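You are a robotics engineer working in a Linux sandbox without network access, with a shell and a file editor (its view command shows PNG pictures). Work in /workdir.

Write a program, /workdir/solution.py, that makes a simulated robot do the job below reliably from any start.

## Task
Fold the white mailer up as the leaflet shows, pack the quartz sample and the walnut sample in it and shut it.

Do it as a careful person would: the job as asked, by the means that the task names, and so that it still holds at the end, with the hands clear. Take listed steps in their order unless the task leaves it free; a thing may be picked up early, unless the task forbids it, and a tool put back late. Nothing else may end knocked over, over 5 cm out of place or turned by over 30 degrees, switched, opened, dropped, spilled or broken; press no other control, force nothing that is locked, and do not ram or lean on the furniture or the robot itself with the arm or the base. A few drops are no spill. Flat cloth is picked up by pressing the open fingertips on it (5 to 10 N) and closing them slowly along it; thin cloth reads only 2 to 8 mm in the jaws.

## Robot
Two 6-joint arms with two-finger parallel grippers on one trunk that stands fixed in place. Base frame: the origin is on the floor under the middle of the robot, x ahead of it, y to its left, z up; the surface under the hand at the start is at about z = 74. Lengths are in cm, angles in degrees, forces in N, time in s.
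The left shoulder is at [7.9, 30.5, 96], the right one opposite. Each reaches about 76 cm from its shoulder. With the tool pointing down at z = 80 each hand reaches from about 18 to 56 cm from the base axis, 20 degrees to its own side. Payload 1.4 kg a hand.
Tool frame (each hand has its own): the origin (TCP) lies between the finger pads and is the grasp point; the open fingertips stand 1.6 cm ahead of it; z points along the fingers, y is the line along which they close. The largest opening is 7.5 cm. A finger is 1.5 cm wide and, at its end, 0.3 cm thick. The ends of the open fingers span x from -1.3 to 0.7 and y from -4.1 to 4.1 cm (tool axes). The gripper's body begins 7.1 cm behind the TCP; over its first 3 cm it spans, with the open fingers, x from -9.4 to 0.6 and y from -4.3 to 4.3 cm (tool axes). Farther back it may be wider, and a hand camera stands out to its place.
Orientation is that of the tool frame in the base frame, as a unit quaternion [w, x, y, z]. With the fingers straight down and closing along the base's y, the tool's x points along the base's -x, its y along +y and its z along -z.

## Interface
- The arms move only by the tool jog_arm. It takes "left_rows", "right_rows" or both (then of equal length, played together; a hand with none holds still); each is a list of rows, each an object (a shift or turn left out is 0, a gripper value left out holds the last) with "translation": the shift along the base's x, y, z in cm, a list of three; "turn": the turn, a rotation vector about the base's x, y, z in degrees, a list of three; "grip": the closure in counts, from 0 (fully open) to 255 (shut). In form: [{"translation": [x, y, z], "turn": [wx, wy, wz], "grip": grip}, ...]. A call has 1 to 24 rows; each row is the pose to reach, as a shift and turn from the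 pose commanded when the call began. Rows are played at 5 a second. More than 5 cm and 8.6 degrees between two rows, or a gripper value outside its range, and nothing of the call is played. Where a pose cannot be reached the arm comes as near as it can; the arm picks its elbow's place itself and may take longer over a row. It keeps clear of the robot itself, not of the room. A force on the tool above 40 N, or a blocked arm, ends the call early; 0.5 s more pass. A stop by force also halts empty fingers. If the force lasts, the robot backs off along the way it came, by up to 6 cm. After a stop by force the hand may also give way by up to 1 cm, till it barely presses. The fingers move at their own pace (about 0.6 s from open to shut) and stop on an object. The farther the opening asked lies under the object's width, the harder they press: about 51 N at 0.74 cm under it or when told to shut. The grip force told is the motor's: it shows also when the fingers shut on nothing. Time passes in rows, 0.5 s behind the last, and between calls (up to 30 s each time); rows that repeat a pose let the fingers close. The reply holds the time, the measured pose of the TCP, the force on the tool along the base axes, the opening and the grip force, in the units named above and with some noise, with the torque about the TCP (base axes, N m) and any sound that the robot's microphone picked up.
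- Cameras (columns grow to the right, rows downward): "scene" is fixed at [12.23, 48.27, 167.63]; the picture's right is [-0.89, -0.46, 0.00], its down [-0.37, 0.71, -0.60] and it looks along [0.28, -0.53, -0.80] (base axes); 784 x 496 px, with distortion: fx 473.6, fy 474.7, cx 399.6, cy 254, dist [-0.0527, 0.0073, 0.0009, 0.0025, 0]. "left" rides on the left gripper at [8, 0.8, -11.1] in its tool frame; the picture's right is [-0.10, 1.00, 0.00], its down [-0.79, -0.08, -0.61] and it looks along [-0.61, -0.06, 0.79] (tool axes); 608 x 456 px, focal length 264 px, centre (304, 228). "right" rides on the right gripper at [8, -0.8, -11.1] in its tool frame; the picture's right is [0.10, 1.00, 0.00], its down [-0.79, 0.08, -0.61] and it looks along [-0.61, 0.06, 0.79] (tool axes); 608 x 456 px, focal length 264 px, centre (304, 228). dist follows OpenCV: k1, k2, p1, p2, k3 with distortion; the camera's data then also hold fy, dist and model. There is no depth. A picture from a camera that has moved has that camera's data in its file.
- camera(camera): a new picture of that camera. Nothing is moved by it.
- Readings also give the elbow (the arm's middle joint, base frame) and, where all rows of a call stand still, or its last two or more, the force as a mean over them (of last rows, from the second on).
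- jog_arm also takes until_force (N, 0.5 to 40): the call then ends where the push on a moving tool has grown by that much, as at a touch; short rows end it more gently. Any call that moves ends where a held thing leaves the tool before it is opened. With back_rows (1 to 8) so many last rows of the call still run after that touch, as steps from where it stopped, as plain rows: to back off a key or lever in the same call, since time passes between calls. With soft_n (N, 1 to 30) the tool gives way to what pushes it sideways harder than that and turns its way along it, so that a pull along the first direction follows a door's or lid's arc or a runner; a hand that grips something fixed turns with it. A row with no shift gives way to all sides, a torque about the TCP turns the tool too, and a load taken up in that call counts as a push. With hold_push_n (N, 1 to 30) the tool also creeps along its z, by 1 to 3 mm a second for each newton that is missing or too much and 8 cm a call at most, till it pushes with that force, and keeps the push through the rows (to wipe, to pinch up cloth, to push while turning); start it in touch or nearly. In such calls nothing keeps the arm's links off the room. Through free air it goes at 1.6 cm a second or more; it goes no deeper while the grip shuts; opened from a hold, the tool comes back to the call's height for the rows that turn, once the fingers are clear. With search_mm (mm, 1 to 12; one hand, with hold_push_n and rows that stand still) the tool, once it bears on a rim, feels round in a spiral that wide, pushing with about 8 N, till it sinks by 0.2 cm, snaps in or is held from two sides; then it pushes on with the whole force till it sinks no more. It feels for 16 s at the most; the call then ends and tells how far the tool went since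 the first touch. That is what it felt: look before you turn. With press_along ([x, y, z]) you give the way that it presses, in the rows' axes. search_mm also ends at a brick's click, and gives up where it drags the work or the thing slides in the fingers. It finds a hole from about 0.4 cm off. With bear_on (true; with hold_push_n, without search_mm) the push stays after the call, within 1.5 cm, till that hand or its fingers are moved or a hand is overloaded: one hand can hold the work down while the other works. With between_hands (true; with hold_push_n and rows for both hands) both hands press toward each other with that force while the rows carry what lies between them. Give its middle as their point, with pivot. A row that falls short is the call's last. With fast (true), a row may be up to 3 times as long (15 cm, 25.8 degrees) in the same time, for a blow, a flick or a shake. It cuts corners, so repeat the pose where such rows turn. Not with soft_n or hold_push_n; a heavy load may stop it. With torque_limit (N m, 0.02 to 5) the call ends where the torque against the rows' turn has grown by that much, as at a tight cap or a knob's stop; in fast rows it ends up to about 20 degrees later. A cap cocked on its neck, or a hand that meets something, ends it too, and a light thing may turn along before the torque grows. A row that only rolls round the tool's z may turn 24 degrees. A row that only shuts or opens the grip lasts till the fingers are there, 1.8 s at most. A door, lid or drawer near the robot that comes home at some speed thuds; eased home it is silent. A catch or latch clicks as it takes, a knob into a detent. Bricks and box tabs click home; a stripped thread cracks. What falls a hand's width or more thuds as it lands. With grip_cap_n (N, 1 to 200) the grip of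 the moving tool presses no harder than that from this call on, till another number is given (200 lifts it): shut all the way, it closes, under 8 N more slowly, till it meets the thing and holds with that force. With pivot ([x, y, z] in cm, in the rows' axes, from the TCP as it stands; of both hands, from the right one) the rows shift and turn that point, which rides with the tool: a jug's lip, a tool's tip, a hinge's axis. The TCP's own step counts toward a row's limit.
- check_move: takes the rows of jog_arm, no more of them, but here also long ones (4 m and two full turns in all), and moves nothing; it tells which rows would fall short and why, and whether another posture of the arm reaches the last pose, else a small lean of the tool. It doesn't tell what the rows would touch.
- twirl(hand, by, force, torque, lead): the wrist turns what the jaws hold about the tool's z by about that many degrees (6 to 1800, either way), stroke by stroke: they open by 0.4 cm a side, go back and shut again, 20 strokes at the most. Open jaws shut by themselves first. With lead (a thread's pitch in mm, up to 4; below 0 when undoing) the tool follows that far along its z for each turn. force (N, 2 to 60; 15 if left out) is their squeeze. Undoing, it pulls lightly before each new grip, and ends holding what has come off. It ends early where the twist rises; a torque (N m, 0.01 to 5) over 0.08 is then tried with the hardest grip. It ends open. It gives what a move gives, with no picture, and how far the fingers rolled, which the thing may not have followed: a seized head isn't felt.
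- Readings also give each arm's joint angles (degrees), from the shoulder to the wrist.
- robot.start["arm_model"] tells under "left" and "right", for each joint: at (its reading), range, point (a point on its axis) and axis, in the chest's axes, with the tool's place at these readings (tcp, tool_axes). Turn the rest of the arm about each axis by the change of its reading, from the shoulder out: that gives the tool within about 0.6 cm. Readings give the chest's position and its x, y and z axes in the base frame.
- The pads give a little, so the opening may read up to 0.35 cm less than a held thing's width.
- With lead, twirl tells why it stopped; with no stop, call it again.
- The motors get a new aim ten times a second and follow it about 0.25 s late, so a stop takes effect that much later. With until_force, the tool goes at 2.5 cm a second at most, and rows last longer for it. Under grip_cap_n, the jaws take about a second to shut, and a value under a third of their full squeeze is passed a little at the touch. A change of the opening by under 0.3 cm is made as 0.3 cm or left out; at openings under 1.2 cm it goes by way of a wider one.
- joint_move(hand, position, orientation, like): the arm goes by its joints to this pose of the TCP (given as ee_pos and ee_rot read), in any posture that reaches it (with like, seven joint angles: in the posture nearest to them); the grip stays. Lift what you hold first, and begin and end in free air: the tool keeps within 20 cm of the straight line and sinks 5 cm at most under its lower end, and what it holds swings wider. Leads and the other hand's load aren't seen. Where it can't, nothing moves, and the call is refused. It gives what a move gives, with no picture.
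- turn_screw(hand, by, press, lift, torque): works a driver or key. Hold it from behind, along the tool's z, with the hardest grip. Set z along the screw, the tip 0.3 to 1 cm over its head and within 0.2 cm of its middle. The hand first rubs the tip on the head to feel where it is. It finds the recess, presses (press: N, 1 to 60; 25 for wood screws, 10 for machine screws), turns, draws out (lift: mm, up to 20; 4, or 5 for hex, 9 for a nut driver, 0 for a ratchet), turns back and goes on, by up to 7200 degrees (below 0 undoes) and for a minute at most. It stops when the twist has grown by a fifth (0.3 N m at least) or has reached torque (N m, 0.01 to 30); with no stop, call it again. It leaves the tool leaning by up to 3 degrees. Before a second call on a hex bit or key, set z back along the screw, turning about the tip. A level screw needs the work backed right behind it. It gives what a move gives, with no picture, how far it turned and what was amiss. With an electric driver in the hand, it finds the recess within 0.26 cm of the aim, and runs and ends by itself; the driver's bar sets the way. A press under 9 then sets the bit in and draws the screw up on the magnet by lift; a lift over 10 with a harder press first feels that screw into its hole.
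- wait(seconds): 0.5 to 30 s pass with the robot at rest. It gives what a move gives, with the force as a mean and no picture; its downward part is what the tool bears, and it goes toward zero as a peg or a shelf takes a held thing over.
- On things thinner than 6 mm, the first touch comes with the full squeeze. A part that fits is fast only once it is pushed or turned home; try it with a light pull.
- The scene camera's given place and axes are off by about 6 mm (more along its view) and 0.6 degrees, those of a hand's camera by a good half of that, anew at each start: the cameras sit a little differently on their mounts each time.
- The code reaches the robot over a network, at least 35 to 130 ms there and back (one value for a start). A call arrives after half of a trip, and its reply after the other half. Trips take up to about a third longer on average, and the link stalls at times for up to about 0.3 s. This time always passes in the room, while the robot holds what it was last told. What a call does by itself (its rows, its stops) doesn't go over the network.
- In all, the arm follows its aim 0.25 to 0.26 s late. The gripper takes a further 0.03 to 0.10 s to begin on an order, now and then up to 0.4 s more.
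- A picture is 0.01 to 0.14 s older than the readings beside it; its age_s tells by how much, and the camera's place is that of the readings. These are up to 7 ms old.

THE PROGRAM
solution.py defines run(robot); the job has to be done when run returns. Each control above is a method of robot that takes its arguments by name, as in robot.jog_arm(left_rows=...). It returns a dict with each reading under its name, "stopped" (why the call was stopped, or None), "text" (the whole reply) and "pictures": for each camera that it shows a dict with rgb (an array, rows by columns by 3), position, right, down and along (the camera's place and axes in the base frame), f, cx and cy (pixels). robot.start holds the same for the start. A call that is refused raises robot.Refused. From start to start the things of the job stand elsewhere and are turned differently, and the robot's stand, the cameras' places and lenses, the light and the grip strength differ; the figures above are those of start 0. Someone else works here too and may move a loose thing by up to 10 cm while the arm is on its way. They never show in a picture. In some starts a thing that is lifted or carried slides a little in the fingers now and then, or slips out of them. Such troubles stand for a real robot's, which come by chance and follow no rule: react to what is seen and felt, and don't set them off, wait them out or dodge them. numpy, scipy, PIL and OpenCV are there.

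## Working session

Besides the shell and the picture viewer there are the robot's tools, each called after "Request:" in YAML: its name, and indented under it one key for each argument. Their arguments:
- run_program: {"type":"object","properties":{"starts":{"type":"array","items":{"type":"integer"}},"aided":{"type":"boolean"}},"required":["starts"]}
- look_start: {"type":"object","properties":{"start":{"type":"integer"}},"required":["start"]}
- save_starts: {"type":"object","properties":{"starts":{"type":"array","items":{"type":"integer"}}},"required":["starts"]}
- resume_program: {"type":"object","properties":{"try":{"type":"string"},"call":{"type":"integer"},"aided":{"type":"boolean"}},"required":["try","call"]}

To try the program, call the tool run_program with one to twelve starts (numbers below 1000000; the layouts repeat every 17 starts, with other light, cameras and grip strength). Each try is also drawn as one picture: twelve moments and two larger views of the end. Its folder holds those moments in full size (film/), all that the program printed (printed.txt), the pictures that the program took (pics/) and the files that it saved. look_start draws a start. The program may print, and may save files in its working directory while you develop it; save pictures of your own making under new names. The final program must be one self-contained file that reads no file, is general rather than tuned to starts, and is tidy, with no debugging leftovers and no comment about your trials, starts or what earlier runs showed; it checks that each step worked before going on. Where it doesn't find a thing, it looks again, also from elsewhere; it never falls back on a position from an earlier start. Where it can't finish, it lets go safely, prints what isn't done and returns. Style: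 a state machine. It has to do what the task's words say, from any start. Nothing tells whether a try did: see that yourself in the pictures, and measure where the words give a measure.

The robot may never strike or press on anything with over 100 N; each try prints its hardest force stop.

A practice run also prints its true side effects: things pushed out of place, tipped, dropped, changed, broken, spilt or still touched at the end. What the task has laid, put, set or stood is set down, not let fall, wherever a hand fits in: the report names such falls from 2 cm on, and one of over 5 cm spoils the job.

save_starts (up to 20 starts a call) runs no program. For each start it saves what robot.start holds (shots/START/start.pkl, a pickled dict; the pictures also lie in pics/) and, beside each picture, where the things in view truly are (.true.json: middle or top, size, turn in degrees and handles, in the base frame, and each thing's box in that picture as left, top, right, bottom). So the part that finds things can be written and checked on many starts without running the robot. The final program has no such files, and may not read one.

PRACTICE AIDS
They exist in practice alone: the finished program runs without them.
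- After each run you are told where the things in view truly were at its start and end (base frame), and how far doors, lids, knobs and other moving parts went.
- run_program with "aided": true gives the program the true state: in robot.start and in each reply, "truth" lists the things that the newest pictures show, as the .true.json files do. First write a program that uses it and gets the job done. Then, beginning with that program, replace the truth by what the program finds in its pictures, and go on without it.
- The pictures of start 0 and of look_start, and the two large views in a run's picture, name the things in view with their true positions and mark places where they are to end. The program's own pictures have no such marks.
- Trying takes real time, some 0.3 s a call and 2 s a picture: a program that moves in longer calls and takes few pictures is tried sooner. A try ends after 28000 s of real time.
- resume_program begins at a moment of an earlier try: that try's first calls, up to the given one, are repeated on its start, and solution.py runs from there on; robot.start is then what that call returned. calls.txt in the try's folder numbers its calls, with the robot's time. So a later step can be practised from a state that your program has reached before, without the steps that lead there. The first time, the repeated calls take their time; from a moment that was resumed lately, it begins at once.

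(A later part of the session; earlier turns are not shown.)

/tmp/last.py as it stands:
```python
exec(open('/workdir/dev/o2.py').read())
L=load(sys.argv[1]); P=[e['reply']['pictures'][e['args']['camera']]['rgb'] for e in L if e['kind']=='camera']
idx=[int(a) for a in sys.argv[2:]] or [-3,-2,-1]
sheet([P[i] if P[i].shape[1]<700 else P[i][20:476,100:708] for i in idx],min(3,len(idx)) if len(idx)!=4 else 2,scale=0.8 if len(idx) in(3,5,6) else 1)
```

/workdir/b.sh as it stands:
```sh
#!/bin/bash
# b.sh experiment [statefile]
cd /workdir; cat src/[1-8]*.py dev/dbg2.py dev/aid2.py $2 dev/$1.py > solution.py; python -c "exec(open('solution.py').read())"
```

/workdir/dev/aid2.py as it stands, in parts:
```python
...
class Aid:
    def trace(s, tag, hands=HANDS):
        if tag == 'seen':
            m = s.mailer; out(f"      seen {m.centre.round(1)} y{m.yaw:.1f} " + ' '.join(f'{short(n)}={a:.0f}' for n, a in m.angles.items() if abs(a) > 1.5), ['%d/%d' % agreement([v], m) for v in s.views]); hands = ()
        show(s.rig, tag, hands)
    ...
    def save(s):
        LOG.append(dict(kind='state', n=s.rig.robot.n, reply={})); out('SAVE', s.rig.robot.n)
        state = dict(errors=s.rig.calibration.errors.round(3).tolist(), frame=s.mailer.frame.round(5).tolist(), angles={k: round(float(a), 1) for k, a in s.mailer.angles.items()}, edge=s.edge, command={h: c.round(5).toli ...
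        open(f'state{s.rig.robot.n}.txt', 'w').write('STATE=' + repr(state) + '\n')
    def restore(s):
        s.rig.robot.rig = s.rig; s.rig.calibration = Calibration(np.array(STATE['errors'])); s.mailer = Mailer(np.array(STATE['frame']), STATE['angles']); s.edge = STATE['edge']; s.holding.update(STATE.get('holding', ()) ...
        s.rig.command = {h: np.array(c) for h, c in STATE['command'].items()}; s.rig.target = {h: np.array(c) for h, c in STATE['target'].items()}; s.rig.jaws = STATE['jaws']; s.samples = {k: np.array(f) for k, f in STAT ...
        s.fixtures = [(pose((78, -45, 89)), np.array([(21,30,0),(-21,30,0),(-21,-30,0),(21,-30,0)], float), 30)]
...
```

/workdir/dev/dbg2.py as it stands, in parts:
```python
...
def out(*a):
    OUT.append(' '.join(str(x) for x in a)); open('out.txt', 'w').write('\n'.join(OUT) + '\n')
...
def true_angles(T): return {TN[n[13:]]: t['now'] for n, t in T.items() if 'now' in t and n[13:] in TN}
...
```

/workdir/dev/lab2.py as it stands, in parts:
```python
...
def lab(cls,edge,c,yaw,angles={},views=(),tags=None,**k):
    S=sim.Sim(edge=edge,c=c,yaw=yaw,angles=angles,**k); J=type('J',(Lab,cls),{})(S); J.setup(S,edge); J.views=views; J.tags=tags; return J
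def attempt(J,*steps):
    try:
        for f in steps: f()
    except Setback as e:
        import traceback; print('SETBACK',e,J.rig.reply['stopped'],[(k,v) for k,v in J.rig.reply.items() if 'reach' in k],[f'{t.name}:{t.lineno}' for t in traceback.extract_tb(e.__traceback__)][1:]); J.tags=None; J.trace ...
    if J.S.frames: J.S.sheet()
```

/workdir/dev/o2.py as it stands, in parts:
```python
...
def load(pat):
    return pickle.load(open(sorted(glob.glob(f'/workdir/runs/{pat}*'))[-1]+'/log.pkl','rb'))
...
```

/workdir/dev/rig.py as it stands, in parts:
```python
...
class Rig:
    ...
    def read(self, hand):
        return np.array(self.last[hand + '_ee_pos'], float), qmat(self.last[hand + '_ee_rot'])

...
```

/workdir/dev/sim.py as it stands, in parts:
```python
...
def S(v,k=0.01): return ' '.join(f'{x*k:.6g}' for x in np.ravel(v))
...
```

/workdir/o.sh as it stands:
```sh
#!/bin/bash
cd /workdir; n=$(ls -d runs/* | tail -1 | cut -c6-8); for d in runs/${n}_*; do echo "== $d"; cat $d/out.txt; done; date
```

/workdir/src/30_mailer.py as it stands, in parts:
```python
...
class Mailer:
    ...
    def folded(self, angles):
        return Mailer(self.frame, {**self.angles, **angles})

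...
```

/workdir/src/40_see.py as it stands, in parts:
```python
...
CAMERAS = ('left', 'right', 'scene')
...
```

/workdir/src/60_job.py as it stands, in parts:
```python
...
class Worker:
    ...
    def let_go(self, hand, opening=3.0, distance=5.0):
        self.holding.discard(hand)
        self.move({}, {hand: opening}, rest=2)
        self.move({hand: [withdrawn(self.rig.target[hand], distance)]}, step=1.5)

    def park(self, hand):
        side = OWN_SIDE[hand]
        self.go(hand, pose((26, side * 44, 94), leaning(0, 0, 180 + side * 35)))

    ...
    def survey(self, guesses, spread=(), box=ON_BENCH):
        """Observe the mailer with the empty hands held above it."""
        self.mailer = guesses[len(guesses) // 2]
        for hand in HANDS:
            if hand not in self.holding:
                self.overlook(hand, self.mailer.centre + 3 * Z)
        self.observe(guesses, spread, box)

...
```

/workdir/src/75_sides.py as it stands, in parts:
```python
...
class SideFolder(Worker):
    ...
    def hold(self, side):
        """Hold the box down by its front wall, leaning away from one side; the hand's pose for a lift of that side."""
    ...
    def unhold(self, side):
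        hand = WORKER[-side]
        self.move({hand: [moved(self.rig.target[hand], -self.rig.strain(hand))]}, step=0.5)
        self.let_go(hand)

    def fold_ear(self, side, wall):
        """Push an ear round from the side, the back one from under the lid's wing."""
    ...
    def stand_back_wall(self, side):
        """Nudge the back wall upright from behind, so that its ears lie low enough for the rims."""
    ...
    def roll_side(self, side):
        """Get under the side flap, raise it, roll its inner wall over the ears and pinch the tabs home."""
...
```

```bash
cd /workdir; cat dev/sim.py; ls runs/033*; cat runs/033*/out.txt
```

```text
"""Local stand-in for the robot, for designing motions (dev only)."""
import mujoco, math, numpy as np, cv2
for _f in ('base','kin','shape'): exec(open(f'/workdir/dev/{_f}.py').read())
KP=np.array([300,300,280,13,15,10.]); KV=np.array([25,25,18,1.5,1.5,0.8]); FR=[0.4,0.6,0.6,0.1,0.08,0.04]
def S(v,k=0.01): return ' '.join(f'{x*k:.6g}' for x in np.ravel(v))
def finger_pts(s,a,b):
    prof={0:(1.6,-0.6,0.6,0.3),1:(-2,-4.0,0.65,1.15),2:(-5.6,-8.5,0.7,2.4),3:(-7.1,-9.4,0.7,2.5)}
    P=[]
    for i in (a,b):
        z,x0,x1,t=prof[i]
        for x in (x0,x1): P+=[(x,s*(0 if i<2 else 0.2),z),(x,s*t,z)]
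    return np.array(P)
def build(edge,c,yaw,kc,mu):
    A=''; B=''; act=''
    for s in (1,-1):
        for k in range(3): A+=f'<mesh name="f{s}{k}" vertex="{S(finger_pts(s,k,k+1))}"/>'
    for h,bit in (('left',2),('right',4)):
        J=lambda i,ax:f'<joint name="{h}{i}" axis="{ax}" armature="{0.05 if i<3 else 0.004}" frictionloss="{FR[i]}" damping="{KV[i]}"/>'
        G=lambda n,rest,m=0.05:f'<geom name="{h}.{n}" group="{1 if n in ("upper","j1","fore") else 0}" {rest} mass="{m}" contype="{bit}" conaffinity="{9+(6-bit)}" friction="{mu[0]}"/>'
        fing=''
        for s in (1,-1):
            fing+=f'<body name="{h}f{s}" gravcomp="1"><joint name="{h}f{s}" type="slide" axis="0 {s} 0" range="-0.001 0.0375" armature="0.3" damping="60"/>'+''.join(G(f'f{"+" if s>0 else "-"}{k}',f'type="mesh" mesh="f{s}{k}"',0.02) for k in range(3))+'</body>'
        cy=0.008 if h=='left' else -0.008
        B+=f'''<body pos="{S(BASE[h])}" gravcomp="1">{J(0,"0 0 1")}{G("j1",'type="sphere" size="0.03"')}
<body pos="{L0/100} 0 0" gravcomp="1">{J(1,"0 1 0")}{G("upper",f'type="capsule" size="0.033" fromto="0 0 0 0 0 {L1/100}"',1)}
<body pos="0 0 {L1/100}" gravcomp="1">{J(2,"0 1 0")}{G("fore",f'type="capsule" size="0.032" fromto="-0.05 0 0.02 0 0 {L2/100}"',0.8)}
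<body pos="0 0 {L2/100}" gravcomp="1">{J(3,"0 1 0")}{G("link4",'type="capsule" size="0.028" fromto="0 0 0 -0.055 0 0.035"',0.1)}{G("motor",f'type="cylinder" size="0.03" fromto="-0.03 0 {L3/100} -0.083 0 {L3/100}"',0.3)}
<body pos="0 0 {L3/100}" gravcomp="1">{J(4,"-1 0 0")}{G("wrist",'type="capsule" size="0.03" fromto="0 0 -0.005 0 0 0.035"',0.3)}
<body gravcomp="1">{J(5,"0 0 1")}<inertial pos="0 0 0.06" mass="0.2" diaginertia="1e-4 1e-4 1e-4"/><body name="{h}" pos="{S(-WRIST)}" gravcomp="1">
{G("cyl",'type="cylinder" size="0.031" fromto="-0.0445 0 -0.14 -0.0445 0 -0.10"')}{G("body",'type="box" size="0.05 0.043 0.012" pos="-0.044 0 -0.083"')}
{G("stalk",f'type="capsule" size="0.005" fromto="-0.014 0 -0.126 0.087 {cy} -0.123"',0.01)}{G("cam",f'type="sphere" size="0.016" pos="0.087 {cy} -0.123"',0.02)}{fing}
</body></body></body></body></body></body></body>'''
        for i in range(6): act+=f'<position name="{h}{i}" joint="{h}{i}" kp="{KP[i]}"/>'
        for s in (1,-1): act+=f'<position name="{h}f{s}" joint="{h}f{s}" kp="12000" forcerange="-25 25"/>'
    def panel(n):
        nonlocal A
        par,pt,d,poly=PANELS[n]; V=[(x,y,z) for x,y in poly for z in (-THICK/2,THICK/2)]
        A+=f'<mesh name="{n}" vertex="{S(V)}"/>'
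        P=np.array(poly); area=abs(np.cross(P,np.roll(P,1,0)).sum())/2 if False else abs((P[:,0]*np.roll(P[:,1],1)-P[:,1]*np.roll(P[:,0],1)).sum())/2
        if par:
            along=P@np.array([d[1],-d[0]]); near=np.abs((P-pt)@np.array(d))<0.2; ln=np.ptp(along[near])
            j=f'<joint name="{n}" pos="{S([*pt,0])}" axis="{d[1]} {-d[0]} 0" range="{-1.2 if "ear" in n else -0.02} 3.1" stiffness="{kc*ln}" damping="{0.0004*ln}" armature="1e-4" frictionloss="{0.00015*ln}" solreflimit="0.004 1"/>'
            head=f'<body name="{n}">'
        else:
            j='<joint name="floor" type="free" armature="1e-4"/>'; head=f'<body name="{n}" pos="{S([*c,BENCH+THICK/2])}" euler="0 0 {math.radians(yaw)}">'
        return head+j+f'<geom name="{n}" type="mesh" mesh="{n}" mass="{area*5e-5}" contype="1" conaffinity="15" friction="{mu[2]}"/>'+''.join(panel(k) for k in PANELS if PANELS[k][0]==n)+'</body>'
    box=panel('floor')
    smp=''.join(f'<body name="{n}" pos="0.5 {y} 0.749"><joint name="{n}" type="free"/><geom name="{n}" type="box" size="0.05 0.025 0.009" mass="{m}" contype="1" conaffinity="15" friction="0.5"/></body>' for n,y,m in (('quartz',0.5,0.2),('walnut',-0.5,0.06)))
    eq=''.join(f'<joint joint1="{h}f1" joint2="{h}f-1" solref="0.003 1"/>' for h in ('left','right'))
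    return f'''<mujoco><compiler angle="radian"/><option timestep="0.001" integrator="implicitfast" cone="elliptic" impratio="10"/>
<default><geom solref="0.002 1" solimp="0.99 0.999 0.0005"/></default><asset>{A}</asset><worldbody>
<geom name="bench" type="box" size="0.35 0.65 0.02" pos="{edge/100+0.35} 0 0.72" contype="8" conaffinity="0" friction="{mu[1]}"/>
<geom name="platform" group="1" type="box" size="0.1 0.4 0.02" pos="0.057 0 0.835" contype="8" conaffinity="0"/>{B}{box}{smp}</worldbody><equality>{eq}</equality><actuator>{act}</actuator></mujoco>'''
def q_sim(q):
    a=np.radians(q); a[2]-=math.radians(ELBOW_OFF); a[3]+=math.radians(ELBOW_OFF); return a
class Sim:
    class Refused(Exception): pass
    def __init__(s,edge=23,c=(38,0),yaw=0,kc=0.0255,mu=(1.0,0.65,0.4),angles={},hands=None,frac=0.6):
        s.m=mujoco.MjModel.from_xml_string(build(edge,c,yaw,kc,mu)); s.d=mujoco.MjData(s.m); s.frac=frac
        s.hn=[n for n in PANELS if n!='floor']; s.ha=np.array([s.m.joint(n).qposadr[0] for n in s.hn])
        for n,a in angles.items():
            i=s.m.joint(n).qposadr[0]; s.d.qpos[i]=s.m.qpos_spring[i]=math.radians(a)
        s.cmd=hands or {'left':(np.array([31,33,96.]),DOWN),'right':(np.array([31,-33,96.]),DOWN)}
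        s.qa={h:np.array([s.m.joint(f'{h}{i}').qposadr[0] for i in range(6)]) for h in s.cmd}
        s.ca={h:np.array([s.m.actuator(f'{h}{i}').id for i in range(6)]) for h in s.cmd}
        s.open={}
        for h in s.cmd:
            s.d.qpos[s.qa[h]]=s.d.ctrl[s.ca[h]]=q_sim(ik(h,*s.cmd[h])); s.open[h]=7.5
            for k in (1,-1): s.d.joint(f'{h}f{k}').qpos[0]=s.d.actuator(f'{h}f{k}').ctrl[0]=0.0375
        s.touch={}; s.frames=[]; s.run(0.1); s.start=s.reply()
    def pose(s,h): b=s.d.body(h); return b.xpos*100,b.xmat.reshape(3,3).copy()
    def wrench(s,h):
        jp=np.zeros((3,s.m.nv)); jr=jp.copy(); mujoco.mj_jacBody(s.m,s.d,jp,jr,s.m.body(h).id)
        da=[s.m.joint(f'{h}{i}').dofadr[0] for i in range(6)]
        tau=KP*(s.d.qpos[s.qa[h]]-s.d.ctrl[s.ca[h]])+KV*s.d.qvel[da]
        return np.linalg.lstsq(np.vstack([jp,jr])[:,da].T,tau,rcond=1e-3)[0]
    def run(s,T):
        f=np.zeros(6)
        for _ in range(int(round(T/0.02))):
            for h in s.open:
                for k in (1,-1):
                    a=s.d.actuator(f'{h}f{k}'); a.ctrl[0]+=np.clip(s.open[h]/200-a.ctrl[0],-0.00125,0.00125)
            mujoco.mj_step(s.m,s.d,20)
            q=s.d.qpos[s.ha]; r=s.m.qpos_spring[s.ha]
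            s.m.qpos_spring[s.ha]=r+(np.maximum(s.frac*q,np.minimum(r,q+0.17))-r)*0.02/2.8
            acc={}
            for i in range(s.d.ncon):
                c=s.d.contact[i]; a,b=sorted((s.m.geom(c.geom1).name,s.m.geom(c.geom2).name),key=lambda n:'.' not in n)
                if '.' in a or 'platform' in (a,b) or (s.cardcard and 'bench' not in (a,b)):
                    mujoco.mj_contactForce(s.m,s.d,i,f); acc[a,b]=acc.get((a,b),0)+f[0]
            for k,v in acc.items(): s.touch[k]=max(s.touch.get(k,0),v)
    cardcard=False
    def state(s):
        b=s.d.body('floor'); R=b.xmat.reshape(3,3)
        return b.xpos*100,R.copy(),dict(zip(s.hn,np.degrees(s.d.qpos[s.ha])))
    def reply(s,stopped=None):
        r={'stopped':stopped,'time_s':round(s.d.time,1),'pictures':{}}
        for h in s.cmd:
            p,R=s.pose(h); q=Rot.from_matrix(R).as_quat(); w=s.wrench(h)
            r.update({h+'_ee_pos':p.round(2).tolist(),h+'_ee_rot':[q[3],*q[:3]],h+'_contact_force':w[:3].round(1).tolist(),h+'_moment':w[3:].round(2).tolist(),
              h+'_opening':round(100*(s.d.joint(h+'f1').qpos[0]+s.d.joint(h+'f-1').qpos[0]),2),h+'_grasp_force':abs(s.d.actuator(h+'f1').force[0])})
        r['state']=s.state()
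        return r
    def wait(s,seconds): s.run(seconds); return s.reply()
    def jog_arm(s,left_rows=None,right_rows=None,until_force=None,grip_cap_n=None,**kw):
        rows={h:r for h,r in (('left',left_rows),('right',right_rows)) if r}; c0=dict(s.cmd)
        f0={h:s.wrench(h)[:3] for h in rows}
        for h in rows:
            if grip_cap_n:
                for k in (1,-1): s.m.actuator(f'{h}f{k}').forcerange[:]=[-min(51,grip_cap_n),min(51,grip_cap_n)]
        for k in range(len(next(iter(rows.values())))):
            tgt={}; n=10
            for h in rows:
                row=rows[h][k]; P=(c0[h][0]+row['translation'],rotv(row['turn'])@c0[h][1])
                if margin(h,*P)<0:
                    s.run(0.5); r=s.reply(); r[h+' hand out of reach']=f'row {k+1} {P[0].round(1)} {None if ik(h,*P) is None else ik(h,*P).round()}'; return r
                if until_force: n=max(n,int(np.linalg.norm(P[0]-s.cmd[h][0])/2.5/0.02))
                tgt[h]=(s.d.ctrl[s.ca[h]].copy(),q_sim(ik(h,*P))); s.cmd[h]=P
                if 'grip' in row: s.open[h]=7.5*(1-row['grip']/255)-(0.6 if row['grip']==255 else 0)
            for i in range(1,n+1):
                for h,(a,b) in tgt.items(): s.d.ctrl[s.ca[h]]=a+(b-a)*i/n
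                s.run(0.02)
                for h in rows:
                    F=s.wrench(h)[:3]
                    if np.linalg.norm(F)>40 or (until_force and np.linalg.norm(F-f0[h])>until_force):
                        for g in rows: s.cmd[g]=s.pose(g); s.d.ctrl[s.ca[g]]=s.d.qpos[s.qa[g]]
                        s.run(0.5); return s.reply('force')
        s.run(0.5); return s.reply()
    def render(s,az,el,dist=200,look=None,W=300,H=250,f=1300):
        look=(s.state()[0]+[0,0,7]) if look is None else np.array(look,float)
        a,e=math.radians(az),math.radians(el); z=-np.array([math.cos(a)*math.cos(e),math.sin(a)*math.cos(e),math.sin(e)])
        x=unit(np.cross(z,[0,0,1])); y=np.cross(z,x); U,V=np.meshgrid((np.arange(W)-W/2)/f,(np.arange(H)-H/2)/f)
        D=z+U[...,None]*x+V[...,None]*y; D/=np.linalg.norm(D,axis=-1,keepdims=True)
        gid=np.zeros(W*H,'i4'); t=np.zeros(W*H); N=np.zeros(W*H*3)
        mujoco.mj_multiRay(s.m,s.d,(look-z*dist)/100,D.ravel(),np.array([1,0,0,0,0,0],"u1"),1,-1,gid,t,N,W*H,10.)
        col=np.zeros((s.m.ngeom+1,3)); col[-1]=40
        for i in range(s.m.ngeom):
            n=s.m.geom(i).name; col[i]=(110,150,255) if n[:5]=='left.' else (255,130,110) if n[:6]=='right.' else (170,130,80) if n=='bench' else (90,90,90) if n=='platform' else (120,220,120) if n in('quartz','walnut') else (255,255,245)
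        N=N.reshape(H,W,3); sh=0.45+0.3*np.abs((N*D).sum(-1))+0.25*np.abs(N@unit([0.3,0.5,0.8])); gid=gid.reshape(H,W)
        im=col[gid]*sh[...,None]; im[1:][gid[1:]!=gid[:-1]]*=0.5; im[:,1:][gid[:,1:]!=gid[:,:-1]]*=0.5
        return np.ascontiguousarray(im.clip(0,255).astype('u1'))
    def snap(s,tag,views):
        for v in views:
            im=s.render(*v); cv2.putText(im,tag,(3,12),0,0.4,(255,255,0),1); s.frames.append(im)
    def sheet(s,name='s.png',cols=4):
        F=s.frames+[s.frames[0]*0]*(-len(s.frames)%cols)
        cv2.imwrite('/workdir/pics/'+name,np.vstack([np.hstack(F[i:i+cols]) for i in range(0,len(F),cols)])[...,::-1])
calls.txt
film
film.png
log.pkl
out.txt
pics
printed.txt
solution.py
state26.txt
state47.txt
      seen [38.1 4.5 74.2] y-100.1 front=82 back=79 lid=3 be+=-2 w+=3 be-=-2 ['54/79', '84/104', '98/142']
[15 t=456] seen: [38.3, 4.6, 74.1] y-100.0 t0 back=81? front=84 be-=-11 be+=-11 fe+=-8 fe-=-8
      seen [37.1 3.9 74.2] y-90.0 front=80 back=78 lid=3 be+=-2 w+=3 be-=-2 ['54/78', '82/108', '104/151']
[26 t=474] seen: [37.3, 4.1, 74.2] y-90.0 t0 back=81? front=82 be-=-11 be+=-11 fe+=-8 fe-=-8
SAVE 26
[31 t=483] holding: [37.4, 4.1, 74.2] y-90.0 t0 back=80 front=88 be-=-11 be+=-11? fe+=-8 fe-=-8 | l s[-0 0 -0.3] F[-3 2 15] o0.23 | r s[0.1 -0 0.2] F[1 0 -0] o0.0
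[36 t=504] held: [37.4, 4.1, 74.2] y-90.0 t0 back=73 front=88 be-=-11? be+=153 fe+=-8 fe-=-8 | l s[-0 0.1 -0.3] F[-3 3 11] o0.23 | r s[0.3 -0 0.1] F[-0 0 2] o0.0
[42 t=528] held: [37.5, 4.1, 74.2] y-90.0 t0 back=73 front=88 be-=-11 be+=90 fe+=162 fe-=-8 | l s[-0.1 0.1 -0.3] F[-2 3 10] o0.23 | r s[-0.3 0.1 0.1] F[3 0 -1] o0.0
      seen [37.4 4.1 74.2] y-89.9 front=82 back=77 lid=3 fe+=92 be+=89 w+=3 be-=-2 ['9/26', '74/133', '77/133']
[47 t=534] seen: [37.5, 4.1, 74.2] y-90.0 t0 back=73 front=88 be-=-11 be+=90 fe+=96 fe-=-8
SAVE 47
[50 t=544] tilted: [37.4, 4.5, 76.0] y-90.0 t9 back=73 front=89 be-=-10 be+=90 fe+=96 fe-=-8 o-=7 | l s[-0.1 -0.1 0] F[1 -1 4] o0.23 | r s[-0 -0 -0.1] F[-1 0 2] o0.0
[51 t=545] under: [37.4, 4.5, 76.0] y-90.0 t9 back=73 front=89 be-=-10 be+=90 fe+=96 fe-=-8 o-=7 | l s[-0.1 -0.1 0] F[1 -2 3] o0.23 | r s[0.1 -0.1 -0.1] F[0 -1 3] o0.0
[52 t=548] lowered: [37.5, 3.9, 74.1] y-90.0 t0 back=73 front=88 be-=-9 be+=90 fe+=96 fe-=-8 o+=22 r+=9 i+=8 | l s[-0.1 0.3 -0.3] F[-2 4 5] o0.23 | r s[-0.1 0 0.1] F[0 -2 -2] o0.0
[53 t=553] raised: [37.5, 3.9, 74.1] y-90.0 t0 back=73 front=88 be-=-9? be+=92 fe+=96 fe-=-8 o+=91 r+=27 i+=13 | l s[-0.1 0.3 -0.3] F[-2 3 4] o0.23 | r s[-0.1 0.2 0.2] F[-0 -3 -2] o5.54
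[55 t=560] upright: [37.6, 4.1, 74.1] y-89.0 t0 back=73 front=88 be-=-9? be+=96 fe+=110 fe-=-8 o+=91 r+=43 i+=12 | l s[-0.1 0.2 -0.3] F[-1 4 8] o0.23 | r s[-0.5 0.6 0.3] F[-1 -9 5] o5.61
[56 t=563] bend 90: [37.7, 4.2, 74.1] y-88.0 t0 back=74 front=88 be-=-9? be+=102 fe+=112 fe-=-8 o+=91 r+=65 i+=21 | l s[-0.1 0.2 -0.3] F[-1 4 8] o0.23 | r s[-0.6 0.7 0.1] F[-1 -7 4] o5.31
   ! 57 stopped in row 8 (right hand): the held thing left the tool; the commanded pose is now the measured one {'stopped in row 8 (right hand)': 'the held thing left the tool; the commanded pose is now the measured one'}
FAIL Setback('a move was cut short') ['roll_side:1326', 'play:1308', 'move:860']
```

```bash
cd /workdir; cat > /tmp/l1.py <<'E'
exec(open('/workdir/dev/lab2.py').read())
class Exp(SideFolder, WallFolder): pass
J=lab(Exp,23.5,(37.3,4.1),-90,{'front':84,'back':78,'front ear+':92,'back ear+':90,'front ear-':92,'back ear-':90},views=[(180,25,110),(90,20,110)],tags=('nudged','raised','bend 90','bend 120','bend 150','bend 180','pinched','failed'))
J.S.cardcard=True
attempt(J,lambda:J.park('left'),lambda:J.park('right'),lambda:J.hold(-1),lambda:J.stand_back_wall(-1),lambda:J.roll_side(-1))
E
time python /tmp/l1.py
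```

```text
nudged: c[37.5  4.2 74.2] y-90 t0 front=88 back=87 fe+=92 be+=90 fe-=92 be-=90 | r.f+0/front=24 r.f-0/front=26 r.f+1/front=18 l.f+0/back=2
tilted: c[37.3  3.7 75.9] y-90 t10 front=88 back=77 fe+=92 be+=90 o+=10 fe-=92 be-=90 | l.f+0/back=2 r.f+0/front=22 r.f+1/front=20 r.f-0/front=26
under: c[37.3  3.7 75.9] y-90 t10 front=87 back=77 fe+=92 be+=90 o+=10 fe-=92 be-=90 | r.f+0/front=18 r.f+1/front=13 r.f-0/front=26
lowered: c[37.5  4.3 74.2] y-90 t0 front=88 back=77 fe+=92 be+=90 o+=4 fe-=92 be-=90 o-=18 r-=12 i-=11 | r.f+0/front=23 r.f+1/front=13 r.f-0/front=29 l.f-1/i-=2 l.f-0/i-=2
raised: c[37.5  4.3 74.2] y-90 t0 front=88 back=77 fe+=92 be+=90 o+=4 fe-=92 be-=90 o-=80 r-=35 i-=29 | l.f-0/i-=5 r.f+0/front=18 r.f+1/front=12 r.f-0/front=25 l.f+0/i-=1
upright: c[37.6  4.1 74.2] y-91 t0 front=88 back=78 fe+=92 be+=90 o+=3 fe-=93 be-=92 o-=91 r-=30 i-=26 | l.f-0/i-=4 r.f+0/front=20 r.f+1/front=13 r.f-0/front=25 l.f+0/o-=20 be-/r-=8 fe-/o-=10
bend 90: c[37.6  4.1 74.2] y-91 t0 front=88 back=78 fe+=92 be+=90 o+=3 fe-=93 be-=94 o-=91 r-=48 i-=41 | l.f+0/o-=15 l.f-0/i-=3 r.f+0/front=19 r.f+1/front=12 r.f-0/front=25 fe-/o-=9 be-/r-=2
bend 120: c[37.6  4.1 74.2] y-91 t0 front=88 back=79 fe+=92 be+=90 o+=3 fe-=93 be-=96 o-=91 r-=60 i-=58 | l.f+0/o-=14 l.f-0/i-=8 r.f+0/front=18 r.f+1/front=13 r.f-0/front=25 fe-/o-=7 be-/r-=4 be-/i-=6
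bend 150: c[37.7  4.1 74.2] y-91 t0 front=88 back=80 fe+=92 be+=90 o+=3 fe-=92 be-=94 o-=91 r-=55 i-=88 | l.f+0/o-=19 l.f-0/i-=11 r.f+0/front=20 r.f+1/front=13 r.f-0/front=25 fe-/o-=4 be-/r-=56 be-/i-=55
bend 180: c[37.7  4.1 74.2] y-91 t0 front=88 back=82 fe+=92 be+=90 o+=3 fe-=92 be-=91 o-=91 r-=58 i-=112 | l.f+0/o-=28 l.f-0/i-=24 r.f+0/front=20 r.f+1/front=13 r.f-0/front=26 be-/r-=305 be-/i-=182 fe-/o-=4 be-/o-=7 fe-/i-=14 l.f+1/o-=14
pinched: c[37.7  4.1 74.2] y-91 t0 front=88 back=84 fe+=92 be+=90 o+=3 fe-=90 be-=90 o-=90 r-=67 i-=112 | l.f+0/o-=20 l.f+1/o-=20 l.f-0/i-=28 r.f+0/front=19 r.f+1/front=12 r.f-0/front=26 fe-/o-=3 be-/r-=254 be-/i-=134 fe-/i-=21
real	0m15.220s
user	0m14.734s
sys	0m0.207s
```

```bash
cd /workdir; cat > dev/c8.py <<'E'
class Exp(SideFolder, WallFolder, Dragger, Packer): pass
def main(robot):
    J = type('J', (Aid, Exp), {})(robot); J.restore()
    J.mailer = J.mailer.folded({'lid': 0, 'wing+': 0, 'wing-': 0, 'front ear+': -8, 'front ear-': -8, 'back ear+': -10, 'back ear-': -10})
    J.hold(1); J.trace('holding')
    J.fold_ear(1, 'back'); J.fold_ear(1, 'front'); J.unhold(1); J.survey([J.mailer], ['front ear+', 'back ear+', 'front', 'back'])
    J.hold(-1); J.fold_ear(-1, 'back'); J.fold_ear(-1, 'front'); J.unhold(-1); J.survey([J.mailer], ['front ear-', 'back ear-', 'front', 'back']); J.save()
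    J.hold(-1); J.stand_back_wall(-1); J.trace('stood')
    J.roll_side(-1); J.let_go('left', 3.0, 7); J.trace('let go')
    J.survey([J.mailer.folded({'outer-': 90, 'rim-': 90, 'inner-': 90})]); J.save()
E
./b.sh c8 runs/033*/state26.txt; ls -d runs/033*; grep -n . runs/033*/calls.txt | sed -n 225,231p
```

```text
runs/033_start16
225:225 474.2 s jog_arm
226:226 474.2 s camera
227:227 474.3 s camera
228:228 474.4 s camera
229:229 477.6 s jog_arm
230:230 479.0 s jog_arm
231:231 480.5 s jog_arm
```

Request:
resume_program:
  try: "033_start16"
  call: 228
  aided: true

```text
start 16: the program ran to its end; ended at 683 s after 84 calls; force stops 0; side effects: sample mailer front is still touched; picture: runs/034_start16/film.png
truly, at the start (base frame, cm): white mailer middle [49.9, -3.8, 74.1], turned 6.0 degrees; quartz sample middle [33.2, 24.8, 74.9], turned -59.0 degrees; white mailer inside top [49.9, -3.4, 74.3], turned 6.0 degrees; walnut sample middle [42.0, -31.1, 74.9], turned 116.0 degrees; white mailer tuck flap middle [47.1, 21.8, 74.1], turned to -0.0 degrees (shut 90.0, open 0.0); white mailer left lid wing middle [37.0, 12.4, 74.1], turned to 0.0 degrees (shut 90.0, open 0.0); white mailer lid middle [48.0, 13.6, 74.1], turned to -0.0 degrees (shut 90.0, open 0.0)
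truly, at the end (base frame, cm): white mailer middle [38.3, 4.7, 74.2], turned -90.0 degrees; quartz sample middle [32.6, 50.1, 74.9], turned 0.0 degrees; white mailer inside top [38.7, 4.7, 74.3], turned -90.0 degrees; walnut sample middle [33.4, -49.3, 74.9], turned 180.0 degrees; white mailer front wall middle [32.5, 4.7, 77.3], turned to 87.5 degrees (shut 90.0, open 0.0); white mailer right front ear middle [35.0, -4.9, 77.3], turned to 87.9 degrees (shut 90.0, open 0.0); white mailer right back ear middle [41.8, -5.0, 77.4], turned to 86.8 degrees (shut 90.0, open 0.0); white mailer right outer wall middle [38.3, -8.3, 74.2], turned to 0.7 degrees (shut 90.0, open 0.0); white mailer back wall middle [44.3, 4.7, 77.3], turned to 83.5 degrees (shut 90.0, open 0.0); white mailer tuck flap middle [46.3, 4.7, 94.1], turned to 0.1 degrees (shut 90.0, open 0.0); white mailer left lid wing middle [45.3, 15.7, 85.9], turned to 0.4 degrees (shut 90.0, open 0.0); white mailer left front ear middle [35.0, 14.3, 77.3], turned to 87.9 degrees (shut 90.0, open 0.0); white mailer right wall top middle [38.3, -11.8, 74.2], turned to 1.0 degrees (shut 90.0, open 0.0); white mailer left inner wall middle [38.3, 15.8, 81.7], turned to 33.1 degrees (shut 90.0, open 0.0); white mailer lid middle [45.3, 4.7, 85.9], turned to -0.3 degrees (shut 90.0, open 0.0); white mailer right lid wing middle [45.3, -6.4, 85.9], turned to 1.2 degrees (shut 90.0, open 0.0)
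truly, parts that move: white mailer tuck flap turns from 90 (shut) to 0 (open) degrees: -0 at the start, -0 to 0.1 on the way, 0.1 at the end; white mailer left lid wing turns from 90 (shut) to 0 (open) degrees: 0 at the start, 0 to 0.4 on the way, 0.4 at the end; white mailer lid turns from 90 (shut) to 0 (open) degrees: -0 at the start, -0.3 to -0 on the way, -0.3 at the end; white mailer right lid wing turns from 90 (shut) to 0 (open) degrees: 1.3 at the start, 1.2 to 1.3 on the way, 1.2 at the end; white mailer back wall turns from 90 (shut) to 0 (open) degrees: 86.5 at the start, 73.4 to 90.7 on the way, 83.5 at the end; white mailer front wall turns from 90 (shut) to 0 (open) degrees: 85.7 at the start, 80.1 to 88.2 on the way, 87.5 at the end; white mailer left back ear turns from 90 (shut) to 0 (open) degrees: -10.9 at the start, -10.9 to 153.2 on the way, 90 at the end; white mailer right back ear turns from 90 (shut) to 0 (open) degrees: -10.9 at the start, -10.9 to 147.9 on the way, 86.8 at the end
```

```bash
cd /workdir; ./o.sh
```

```text
== runs/034_start16
[5 t=483] holding: [37.5, 4.1, 74.2] y-90.0 t0 fe+=-8 be+=-11? fe-=-8 be-=-11 front=88 back=81 | l s[-0.1 -0 -0.3] F[-4 3 14] o0.23 | r s[0.1 -0 0.2] F[2 0 1] o0.0
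[9 t=502] held: [37.5, 4.1, 74.1] y-90.0 t0 fe+=-8 be+=148 fe-=-8 be-=-11? front=88 back=73 | l s[-0.1 0.1 -0.3] F[-2 2 11] o0.23 | r s[0.2 0.1 0.1] F[-2 -1 2] o0.0
[15 t=526] held: [37.5, 4.1, 74.2] y-89.0 t0 fe+=150 be+=87 fe-=-8 be-=-11 front=88 back=73 | l s[-0.1 0.1 -0.3] F[-1 2 10] o0.23 | r s[-0.3 0.1 0] F[-0 -2 0] o0.0
      seen [37.3 4 74.2] y-89.3 front=86 back=73 fe+=87 be+=86 fe-=-8 be-=-11 ['83/110', '146/157', '106/148']
[24 t=538] seen: [37.5, 4.0, 74.1] y-89.0 t0 fe+=88 be+=87 fe-=-8 be-=-11 front=86 back=73?
[36 t=573] held: [37.6, 4.1, 74.1] y-90.0 t0 fe+=88 be+=87 fe-=-8 be-=153 front=88 back=74 | l s[0.3 0.1 0.1] F[0 2 1] o0.0 | r s[0.1 -0.2 -0.5] F[-2 -4 13] o0.23
[42 t=598] held: [37.7, 4.1, 74.2] y-90.0 t0 fe+=88 be+=87 fe-=150 be-=90 front=88 back=74 | l s[-0.1 -0.1 0] F[1 0 -1] o0.0 | r s[0.1 -0.2 -0.5] F[-2 -5 12] o0.23
      seen [37.4 4.2 74.2] y-89.5 front=86 back=74 fe+=86 be+=85 fe-=87 be-=89 ['126/147', '100/115', '108/148']
[51 t=610] seen: [37.6, 4.3, 74.1] y-89.0 t0 fe+=88 be+=87 fe-=88 be-=90 front=86 back=74?
SAVE 51
[61 t=630] nudged: [37.9, 4.5, 74.2] y-89.0 t0 fe+=88 be+=87 fe-=88 be-=90 front=88 back=91 | l s[-0.1 -0.1 0.3] F[4 0 -1] o0.0 | r s[-0 -0.2 -0.6] F[-3 -5 15] o0.23
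[62 t=632] stood: [37.9, 4.5, 74.2] y-89.0 t0 fe+=88 be+=87 fe-=88 be-=90 front=88 back=87 | l s[0.1 -0 -0.1] F[-3 0 1] o0.0 | r s[-0 -0.3 -0.6] F[-2 -5 15] o0.23
[64 t=640] tilted: [37.5, 3.9, 75.7] y-89.0 t9 fe+=88 be+=87 o+=9 fe-=88 be-=90 front=88 back=87 | l s[0.1 -0.2 -0.1] F[0 0 1] o0.0 | r s[0.1 0.2 0.2] F[1 1 -1] o0.23
[65 t=641] under: [37.6, 3.9, 75.7] y-89.0 t9 fe+=88 be+=87 o+=8 fe-=88 be-=90 front=88 back=86 | l s[0.1 0.1 -0.1] F[1 0 -3] o0.0 | r s[0.1 0.2 0.2] F[2 1 -1] o0.23
[66 t=644] lowered: [38.2, 4.7, 74.2] y-89.0 t0 fe+=88 be+=87 fe-=88 be-=90 front=88 o-=22 back=86 i-=9 | l s[-0.1 -0.1 0.1] F[1 3 -2] o0.0 | r s[-0.3 -0.5 -0.7] F[-2 -7 11] o0.23
[67 t=649] raised: [38.2, 4.7, 74.1] y-89.0 t0 fe+=88 be+=87 fe-=90 be-=90 front=88 o-=90 back=86 i-=13 | l s[-0.1 -0.3 0.2] F[0 3 -2] o5.58 | r s[-0.3 -0.5 -0.7] F[-2 -6 12] o0.23
[69 t=656] upright: [38.3, 4.7, 74.1] y-90.0 t0 fe+=88 be+=87 fe-=92 be-=92 front=88 o-=90 back=86 i-=12 | l s[-0.3 -0.6 0.3] F[-2 9 6] o5.61 | r s[-0.3 -0.5 -0.7] F[-2 -7 12] o0.23
[70 t=658] bend 90: [38.3, 4.6, 74.1] y-90.0 t0 fe+=88 be+=87 fe-=96 be-=94 front=88 o-=91 back=86 i-=12 | l s[-0.6 -0.7 0.1] F[0 6 3] o5.31 | r s[-0.4 -0.4 -0.7] F[-2 -6 11] o0.23
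[71 t=661] bend 120: [38.3, 4.6, 74.1] y-90.0 t0 fe+=88 be+=87 fe-=96 be-=93 front=88 o-=90 back=86 i-=14 | l s[-0.7 -0.9 -0.1] F[-2 7 7] o4.42 | r s[-0.4 -0.4 -0.7] F[-1 -6 12] o0.23
[72 t=664] bend 150: [38.3, 4.6, 74.1] y-90.0 t0 fe+=88 be+=87 fe-=94 be-=92 front=88 o-=90 back=86 i-=43 | l s[-0.8 -0.9 -0.2] F[-0 4 6] o3.14 | r s[-0.4 -0.4 -0.7] F[-2 -5 14] o0.23
[73 t=666] bend 180: [38.3, 4.6, 74.1] y-90.0 t0 fe+=88 be+=87 fe-=90 be-=91 front=88 o-=90 back=86 i-=62 | l s[-0.7 -0.5 -0.4] F[-2 11 8] o2.05 | r s[-0.4 -0.4 -0.7] F[-1 -6 12] o0.23
[74 t=668] pinched: [38.3, 4.6, 74.1] y-90.0 t0 fe+=88 be+=87 fe-=90 be-=91 front=88 o-=90 back=86 i-=64 | l s[-0.7 -0.5 -0.4] F[-3 11 9] o2.01 | r s[-0.4 -0.4 -0.7] F[-1 -6 12] o0.23
[76 t=675] let go: [38.3, 4.7, 74.2] y-90.0 t0 fe+=88 be+=87 fe-=88 be-=90 front=88 o-=63 back=84 i-=34 | l s[-0.1 -0.1 0.1] F[-0 0 -1] o3.04 | r s[-0.3 -0.5 -0.7] F[-1 -5 12] o0.23
      seen [37.9 4.7 74.2] y-90.2 front=87 back=87 fe+=87 be+=85 fe-=87 be-=89 o-=90 r-=90 i-=90 ['25/99', '16/27', '27/48']
[81 t=682] seen: [38.3, 4.7, 74.2] y-90.0 t0 fe+=88 be+=87 fe-=88 be-=90? front=88 o-=63? back=84 i-=33
FAIL Setback('the mailer does not look as it should') ['survey:944', 'observe:961']
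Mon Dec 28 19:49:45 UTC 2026
```

```bash
cd /workdir; ls runs/034*/film; python - <<'E'
exec(open('/workdir/dev/o2.py').read())
L=load('034')
for e in L:
    T={t['name']:t for t in e['reply'].get('truth') or []}
    if e['n']>=66: print(e['n'],e['kind'],{k:round(v) for k,v in true_angles(T).items() if k[-1]=='-' or k in('back',)}, e['reply'].get('left_grasp_force'))
E
cat runs/034*/printed.txt | tail -5
```

```text
00_418s.png
01_442s.png
02_474s.png
03_503s.png
04_529s.png
05_538s.png
06_603s.png
07_610s.png
08_644s.png
09_680s.png
10_683s.png
11_683s.png
66 jog_arm {'inner-': 9, 'outer-': 22, 'front ear-': 88, 'back ear-': 90, 'back': 86, 'wing-': 0} 42.3
67 jog_arm {'inner-': 13, 'outer-': 90, 'front ear-': 90, 'back ear-': 90, 'wing-': 0, 'back': 86} 0.0
68 jog_arm {'inner-': 12, 'outer-': 90, 'front ear-': 92, 'back ear-': 92, 'wing-': 0, 'back': 86} 1.9
69 wait {'inner-': 12, 'outer-': 90, 'front ear-': 92, 'back ear-': 92, 'wing-': 0, 'back': 86} 2.0
70 jog_arm {'inner-': 12, 'outer-': 91, 'front ear-': 96, 'back ear-': 94, 'wing-': 0, 'back': 86} 1.5
71 jog_arm {'inner-': 14, 'outer-': 90, 'front ear-': 96, 'back ear-': 93, 'wing-': 0, 'back': 86} 2.8
72 jog_arm {'inner-': 43, 'outer-': 90, 'front ear-': 94, 'back ear-': 92, 'wing-': 0, 'back': 86} 2.8
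73 jog_arm {'inner-': 62, 'outer-': 90, 'front ear-': 90, 'back ear-': 91, 'wing-': 0, 'back': 86} 60.2
74 jog_arm {'inner-': 64, 'outer-': 90, 'front ear-': 90, 'back ear-': 91, 'wing-': 0, 'back': 86} 59.0
75 jog_arm {'inner-': 54, 'outer-': 90, 'front ear-': 90, 'back ear-': 90, 'wing-': 0, 'back': 86} 1.4
76 jog_arm {'inner-': 34, 'front ear-': 88, 'outer-': 63, 'back ear-': 90, 'wing-': 0, 'back': 84} 0.1
77 jog_arm {'back': 84, 'front ear-': 88, 'inner-': 33, 'back ear-': 90} 0.1
78 jog_arm {'back': 84, 'wing-': 0, 'front ear-': 88, 'inner-': 33} 0.0
79 camera {'back': 84, 'wing-': 0, 'front ear-': 88, 'inner-': 33} None
80 camera {'back': 84, 'wing-': 0, 'front ear-': 88, 'inner-': 33} None
81 camera {'back': 84, 'wing-': 0, 'front ear-': 88, 'inner-': 33} None
82 camera {'back': 84, 'wing-': 0, 'front ear-': 88, 'inner-': 33} None
83 camera {'back': 84, 'wing-': 0, 'front ear-': 88, 'inner-': 33} None
84 camera {'back': 84, 'wing-': 0, 'front ear-': 88, 'inner-': 33} None
```

View /workdir/runs/034_start16/film.png

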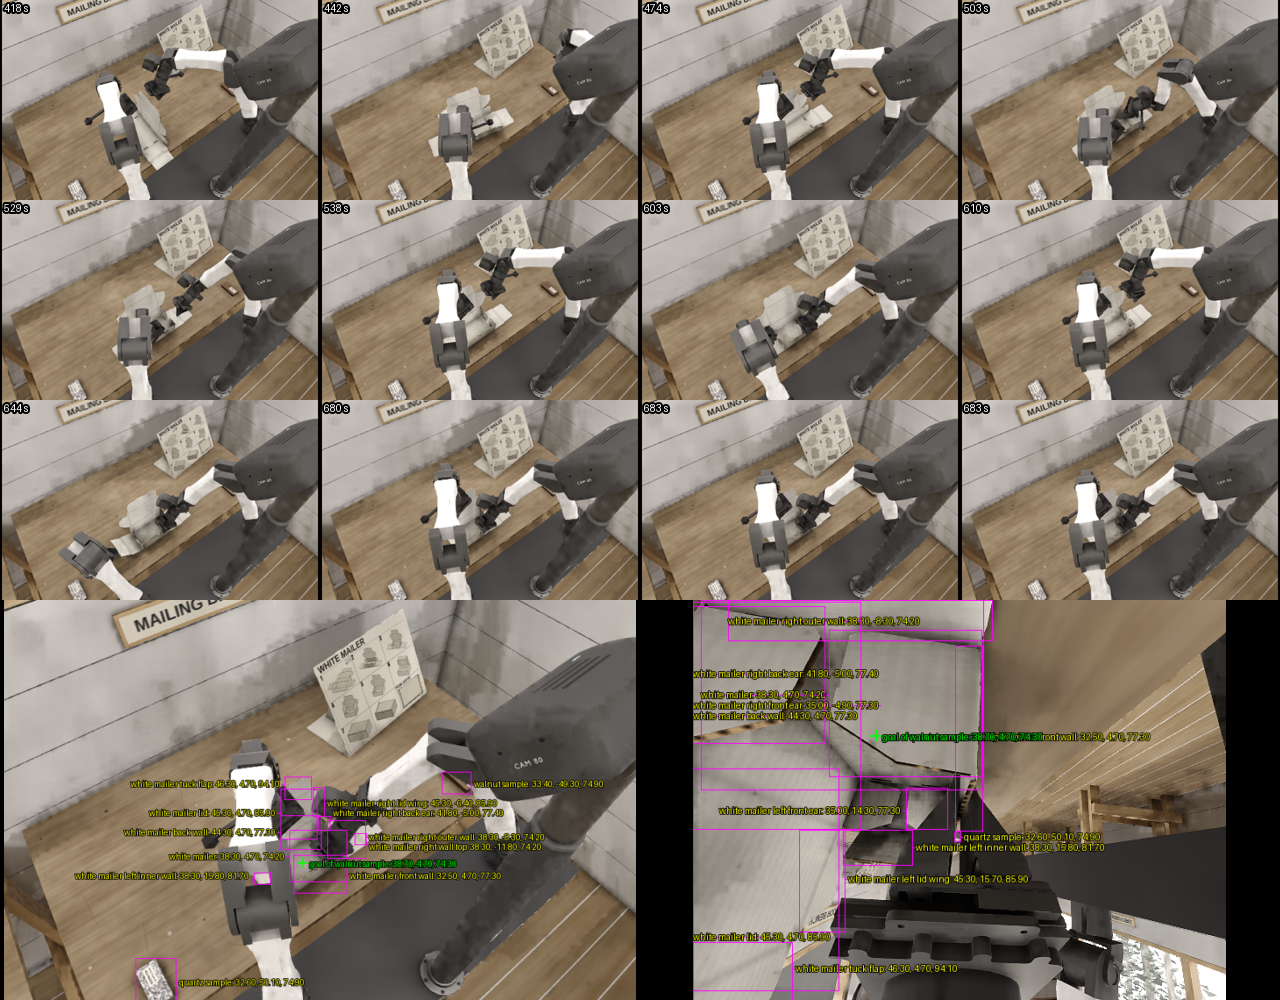

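```bash
cd /workdir; cat > dev/c9.py <<'E'
class Exp(SideFolder, WallFolder, Dragger, Packer): pass
def main(robot):
    J = type('J', (Aid, Exp), {})(robot); J.rig.robot.rig = J.rig
    for c in CAMERAS: robot.camera(camera=c)
    for n, t in robot.truth.items():
        if 'left' in n or 'inside' in n: out(n, t)
E
./b.sh c9; sed -n 300,304p runs/034*/calls.txt
```

```text
300 663.5 s jog_arm
301 666.1 s jog_arm
302 667.7 s jog_arm
303 673.6 s jog_arm
304 675.2 s jog_arm
```

Request:
resume_program:
  try: "034_start16"
  call: 302
  aided: true

```text
start 16: the program ran to its end; ended at 668 s after 3 calls; force stops 0; side effects: sample mailer front is still touched; sample mailer left side is still touched; sample mailer left inner is still touched; picture: runs/035_start16/film.png
truly, at the start (base frame, cm): white mailer middle [49.9, -3.8, 74.1], turned 6.0 degrees; quartz sample middle [33.2, 24.8, 74.9], turned -59.0 degrees; white mailer inside top [49.9, -3.4, 74.3], turned 6.0 degrees; walnut sample middle [42.0, -31.1, 74.9], turned 116.0 degrees; white mailer tuck flap middle [47.1, 21.8, 74.1], turned to -0.0 degrees (shut 90.0, open 0.0); white mailer left lid wing middle [37.0, 12.4, 74.1], turned to 0.0 degrees (shut 90.0, open 0.0); white mailer lid middle [48.0, 13.6, 74.1], turned to -0.0 degrees (shut 90.0, open 0.0)
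truly, at the end (base frame, cm): white mailer middle [38.3, 4.6, 74.1], turned -90.0 degrees; quartz sample middle [32.6, 50.1, 74.9], turned 0.0 degrees; white mailer inside top [38.7, 4.6, 74.3], turned -90.0 degrees; walnut sample middle [33.4, -49.3, 74.9], turned 180.0 degrees; white mailer left inner wall middle [38.4, 12.7, 77.4], turned to 64.2 degrees (shut 90.0, open 0.0); white mailer left wall top middle [38.4, 14.0, 80.4], turned to 96.0 degrees (shut 90.0, open 0.0); white mailer left outer wall middle [38.4, 14.4, 77.3], turned to 90.4 degrees (shut 90.0, open 0.0); white mailer left front ear middle [35.1, 14.1, 77.3], turned to 90.5 degrees (shut 90.0, open 0.0); white mailer front wall middle [32.6, 4.6, 77.3], turned to 87.5 degrees (shut 90.0, open 0.0); white mailer left back ear middle [41.8, 14.0, 77.3], turned to 90.6 degrees (shut 90.0, open 0.0); white mailer right front ear middle [35.0, -5.0, 77.3], turned to 87.9 degrees (shut 90.0, open 0.0); white mailer left lid wing middle [44.9, 15.6, 86.0], turned to 0.4 degrees (shut 90.0, open 0.0); white mailer right back ear middle [41.6, -5.1, 77.3], turned to 86.8 degrees (shut 90.0, open 0.0); white mailer back wall middle [44.2, 4.5, 77.3], turned to 86.3 degrees (shut 90.0, open 0.0); white mailer right outer wall middle [38.2, -8.4, 74.2], turned to 0.7 degrees (shut 90.0, open 0.0); white mailer lid middle [44.8, 4.5, 85.9], turned to -0.3 degrees (shut 90.0, open 0.0)
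truly, parts that move: white mailer tuck flap turns from 90 (shut) to 0 (open) degrees: -0 at the start, -0 to 0.1 on the way, 0.1 at the end; white mailer left lid wing turns from 90 (shut) to 0 (open) degrees: 0 at the start, 0 to 0.4 on the way, 0.4 at the end; white mailer lid turns from 90 (shut) to 0 (open) degrees: -0 at the start, -0.3 to -0 on the way, -0.3 at the end; white mailer right lid wing turns from 90 (shut) to 0 (open) degrees: 1.3 at the start, 1.3 to 1.3 on the way, 1.3 at the end; white mailer right front ear turns from 90 (shut) to 0 (open) degrees: -8.2 at the start, -8.2 to 149.8 on the way, 87.9 at the end; white mailer right back ear turns from 90 (shut) to 0 (open) degrees: -10.9 at the start, -10.9 to 147.9 on the way, 86.8 at the end; white mailer right outer wall turns from 90 (shut) to 0 (open) degrees: -0 at the start, -0 to 8.6 on the way, 0.7 at the end; white mailer left front ear turns from 90 (shut) to 0 (open) degrees: -8.2 at the start, -8.2 to 149.5 on the way, 90.5 at the end
```

```bash
cd /workdir; ./o.sh; python /tmp/last.py 035 0 1
```

```text
== runs/035_start16
white mailer inside {'name': 'white mailer inside', 'top': [38.7, 4.6, 74.3], 'size': [15.2, 8.6], 'yaw': -90.0}
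white mailer left inner wall {'name': 'white mailer left inner wall', 'centre': [38.4, 12.7, 77.4], 'handles': [[38.4, 11.9, 75.3]], 'moves': 'turns', 'axis': [1.0, -0.01, 0.0], 'pivot': [38.4, 13.7, 80.4], 'now': 64.2, 'shut_open': [90.0, 0.0]}
white mailer left wall top {'name': 'white mailer left wall top', 'centre': [38.4, 14.0, 80.4], 'moves': 'turns', 'axis': [1.0, -0.01, 0.0], 'pivot': [38.4, 14.4, 80.5], 'now': 96.0, 'shut_open': [90.0, 0.0]}
white mailer left outer wall {'name': 'white mailer left outer wall', 'centre': [38.4, 14.4, 77.3], 'moves': 'turns', 'axis': [1.0, -0.01, 0.0], 'pivot': [38.4, 14.4, 74.1], 'now': 90.4, 'shut_open': [90.0, 0.0]}
white mailer left front ear {'name': 'white mailer left front ear', 'centre': [35.1, 14.1, 77.3], 'handles': [[37.1, 14.0, 77.0]], 'moves': 'turns', 'axis': [0.04, 0.0, -1.0], 'pivot': [32.6, 14.1, 77.4], 'now': 90.5, 'shut_open': [90.0, 0.0]}
white mailer left back ear {'name': 'white mailer left back ear', 'centre': [41.8, 14.0, 77.3], 'handles': [[39.8, 14.0, 77.1]], 'moves': 'turns', 'axis': [0.06, 0.0, 1.0], 'pivot': [44.3, 14.0, 77.4], 'now': 90.6, 'shut_open': [90.0, 0.0]}
white mailer left lid wing {'name': 'white mailer left lid wing', 'centre': [44.9, 15.6, 86.0], 'handles': [[44.9, 17.8, 87.1]], 'moves': 'turns', 'axis': [0.07, 0.0, 1.0], 'pivot': [44.8, 13.2, 85.8], 'now': 0.4, 'shut_open': [90.0, 0.0]}
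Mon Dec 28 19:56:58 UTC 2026
```

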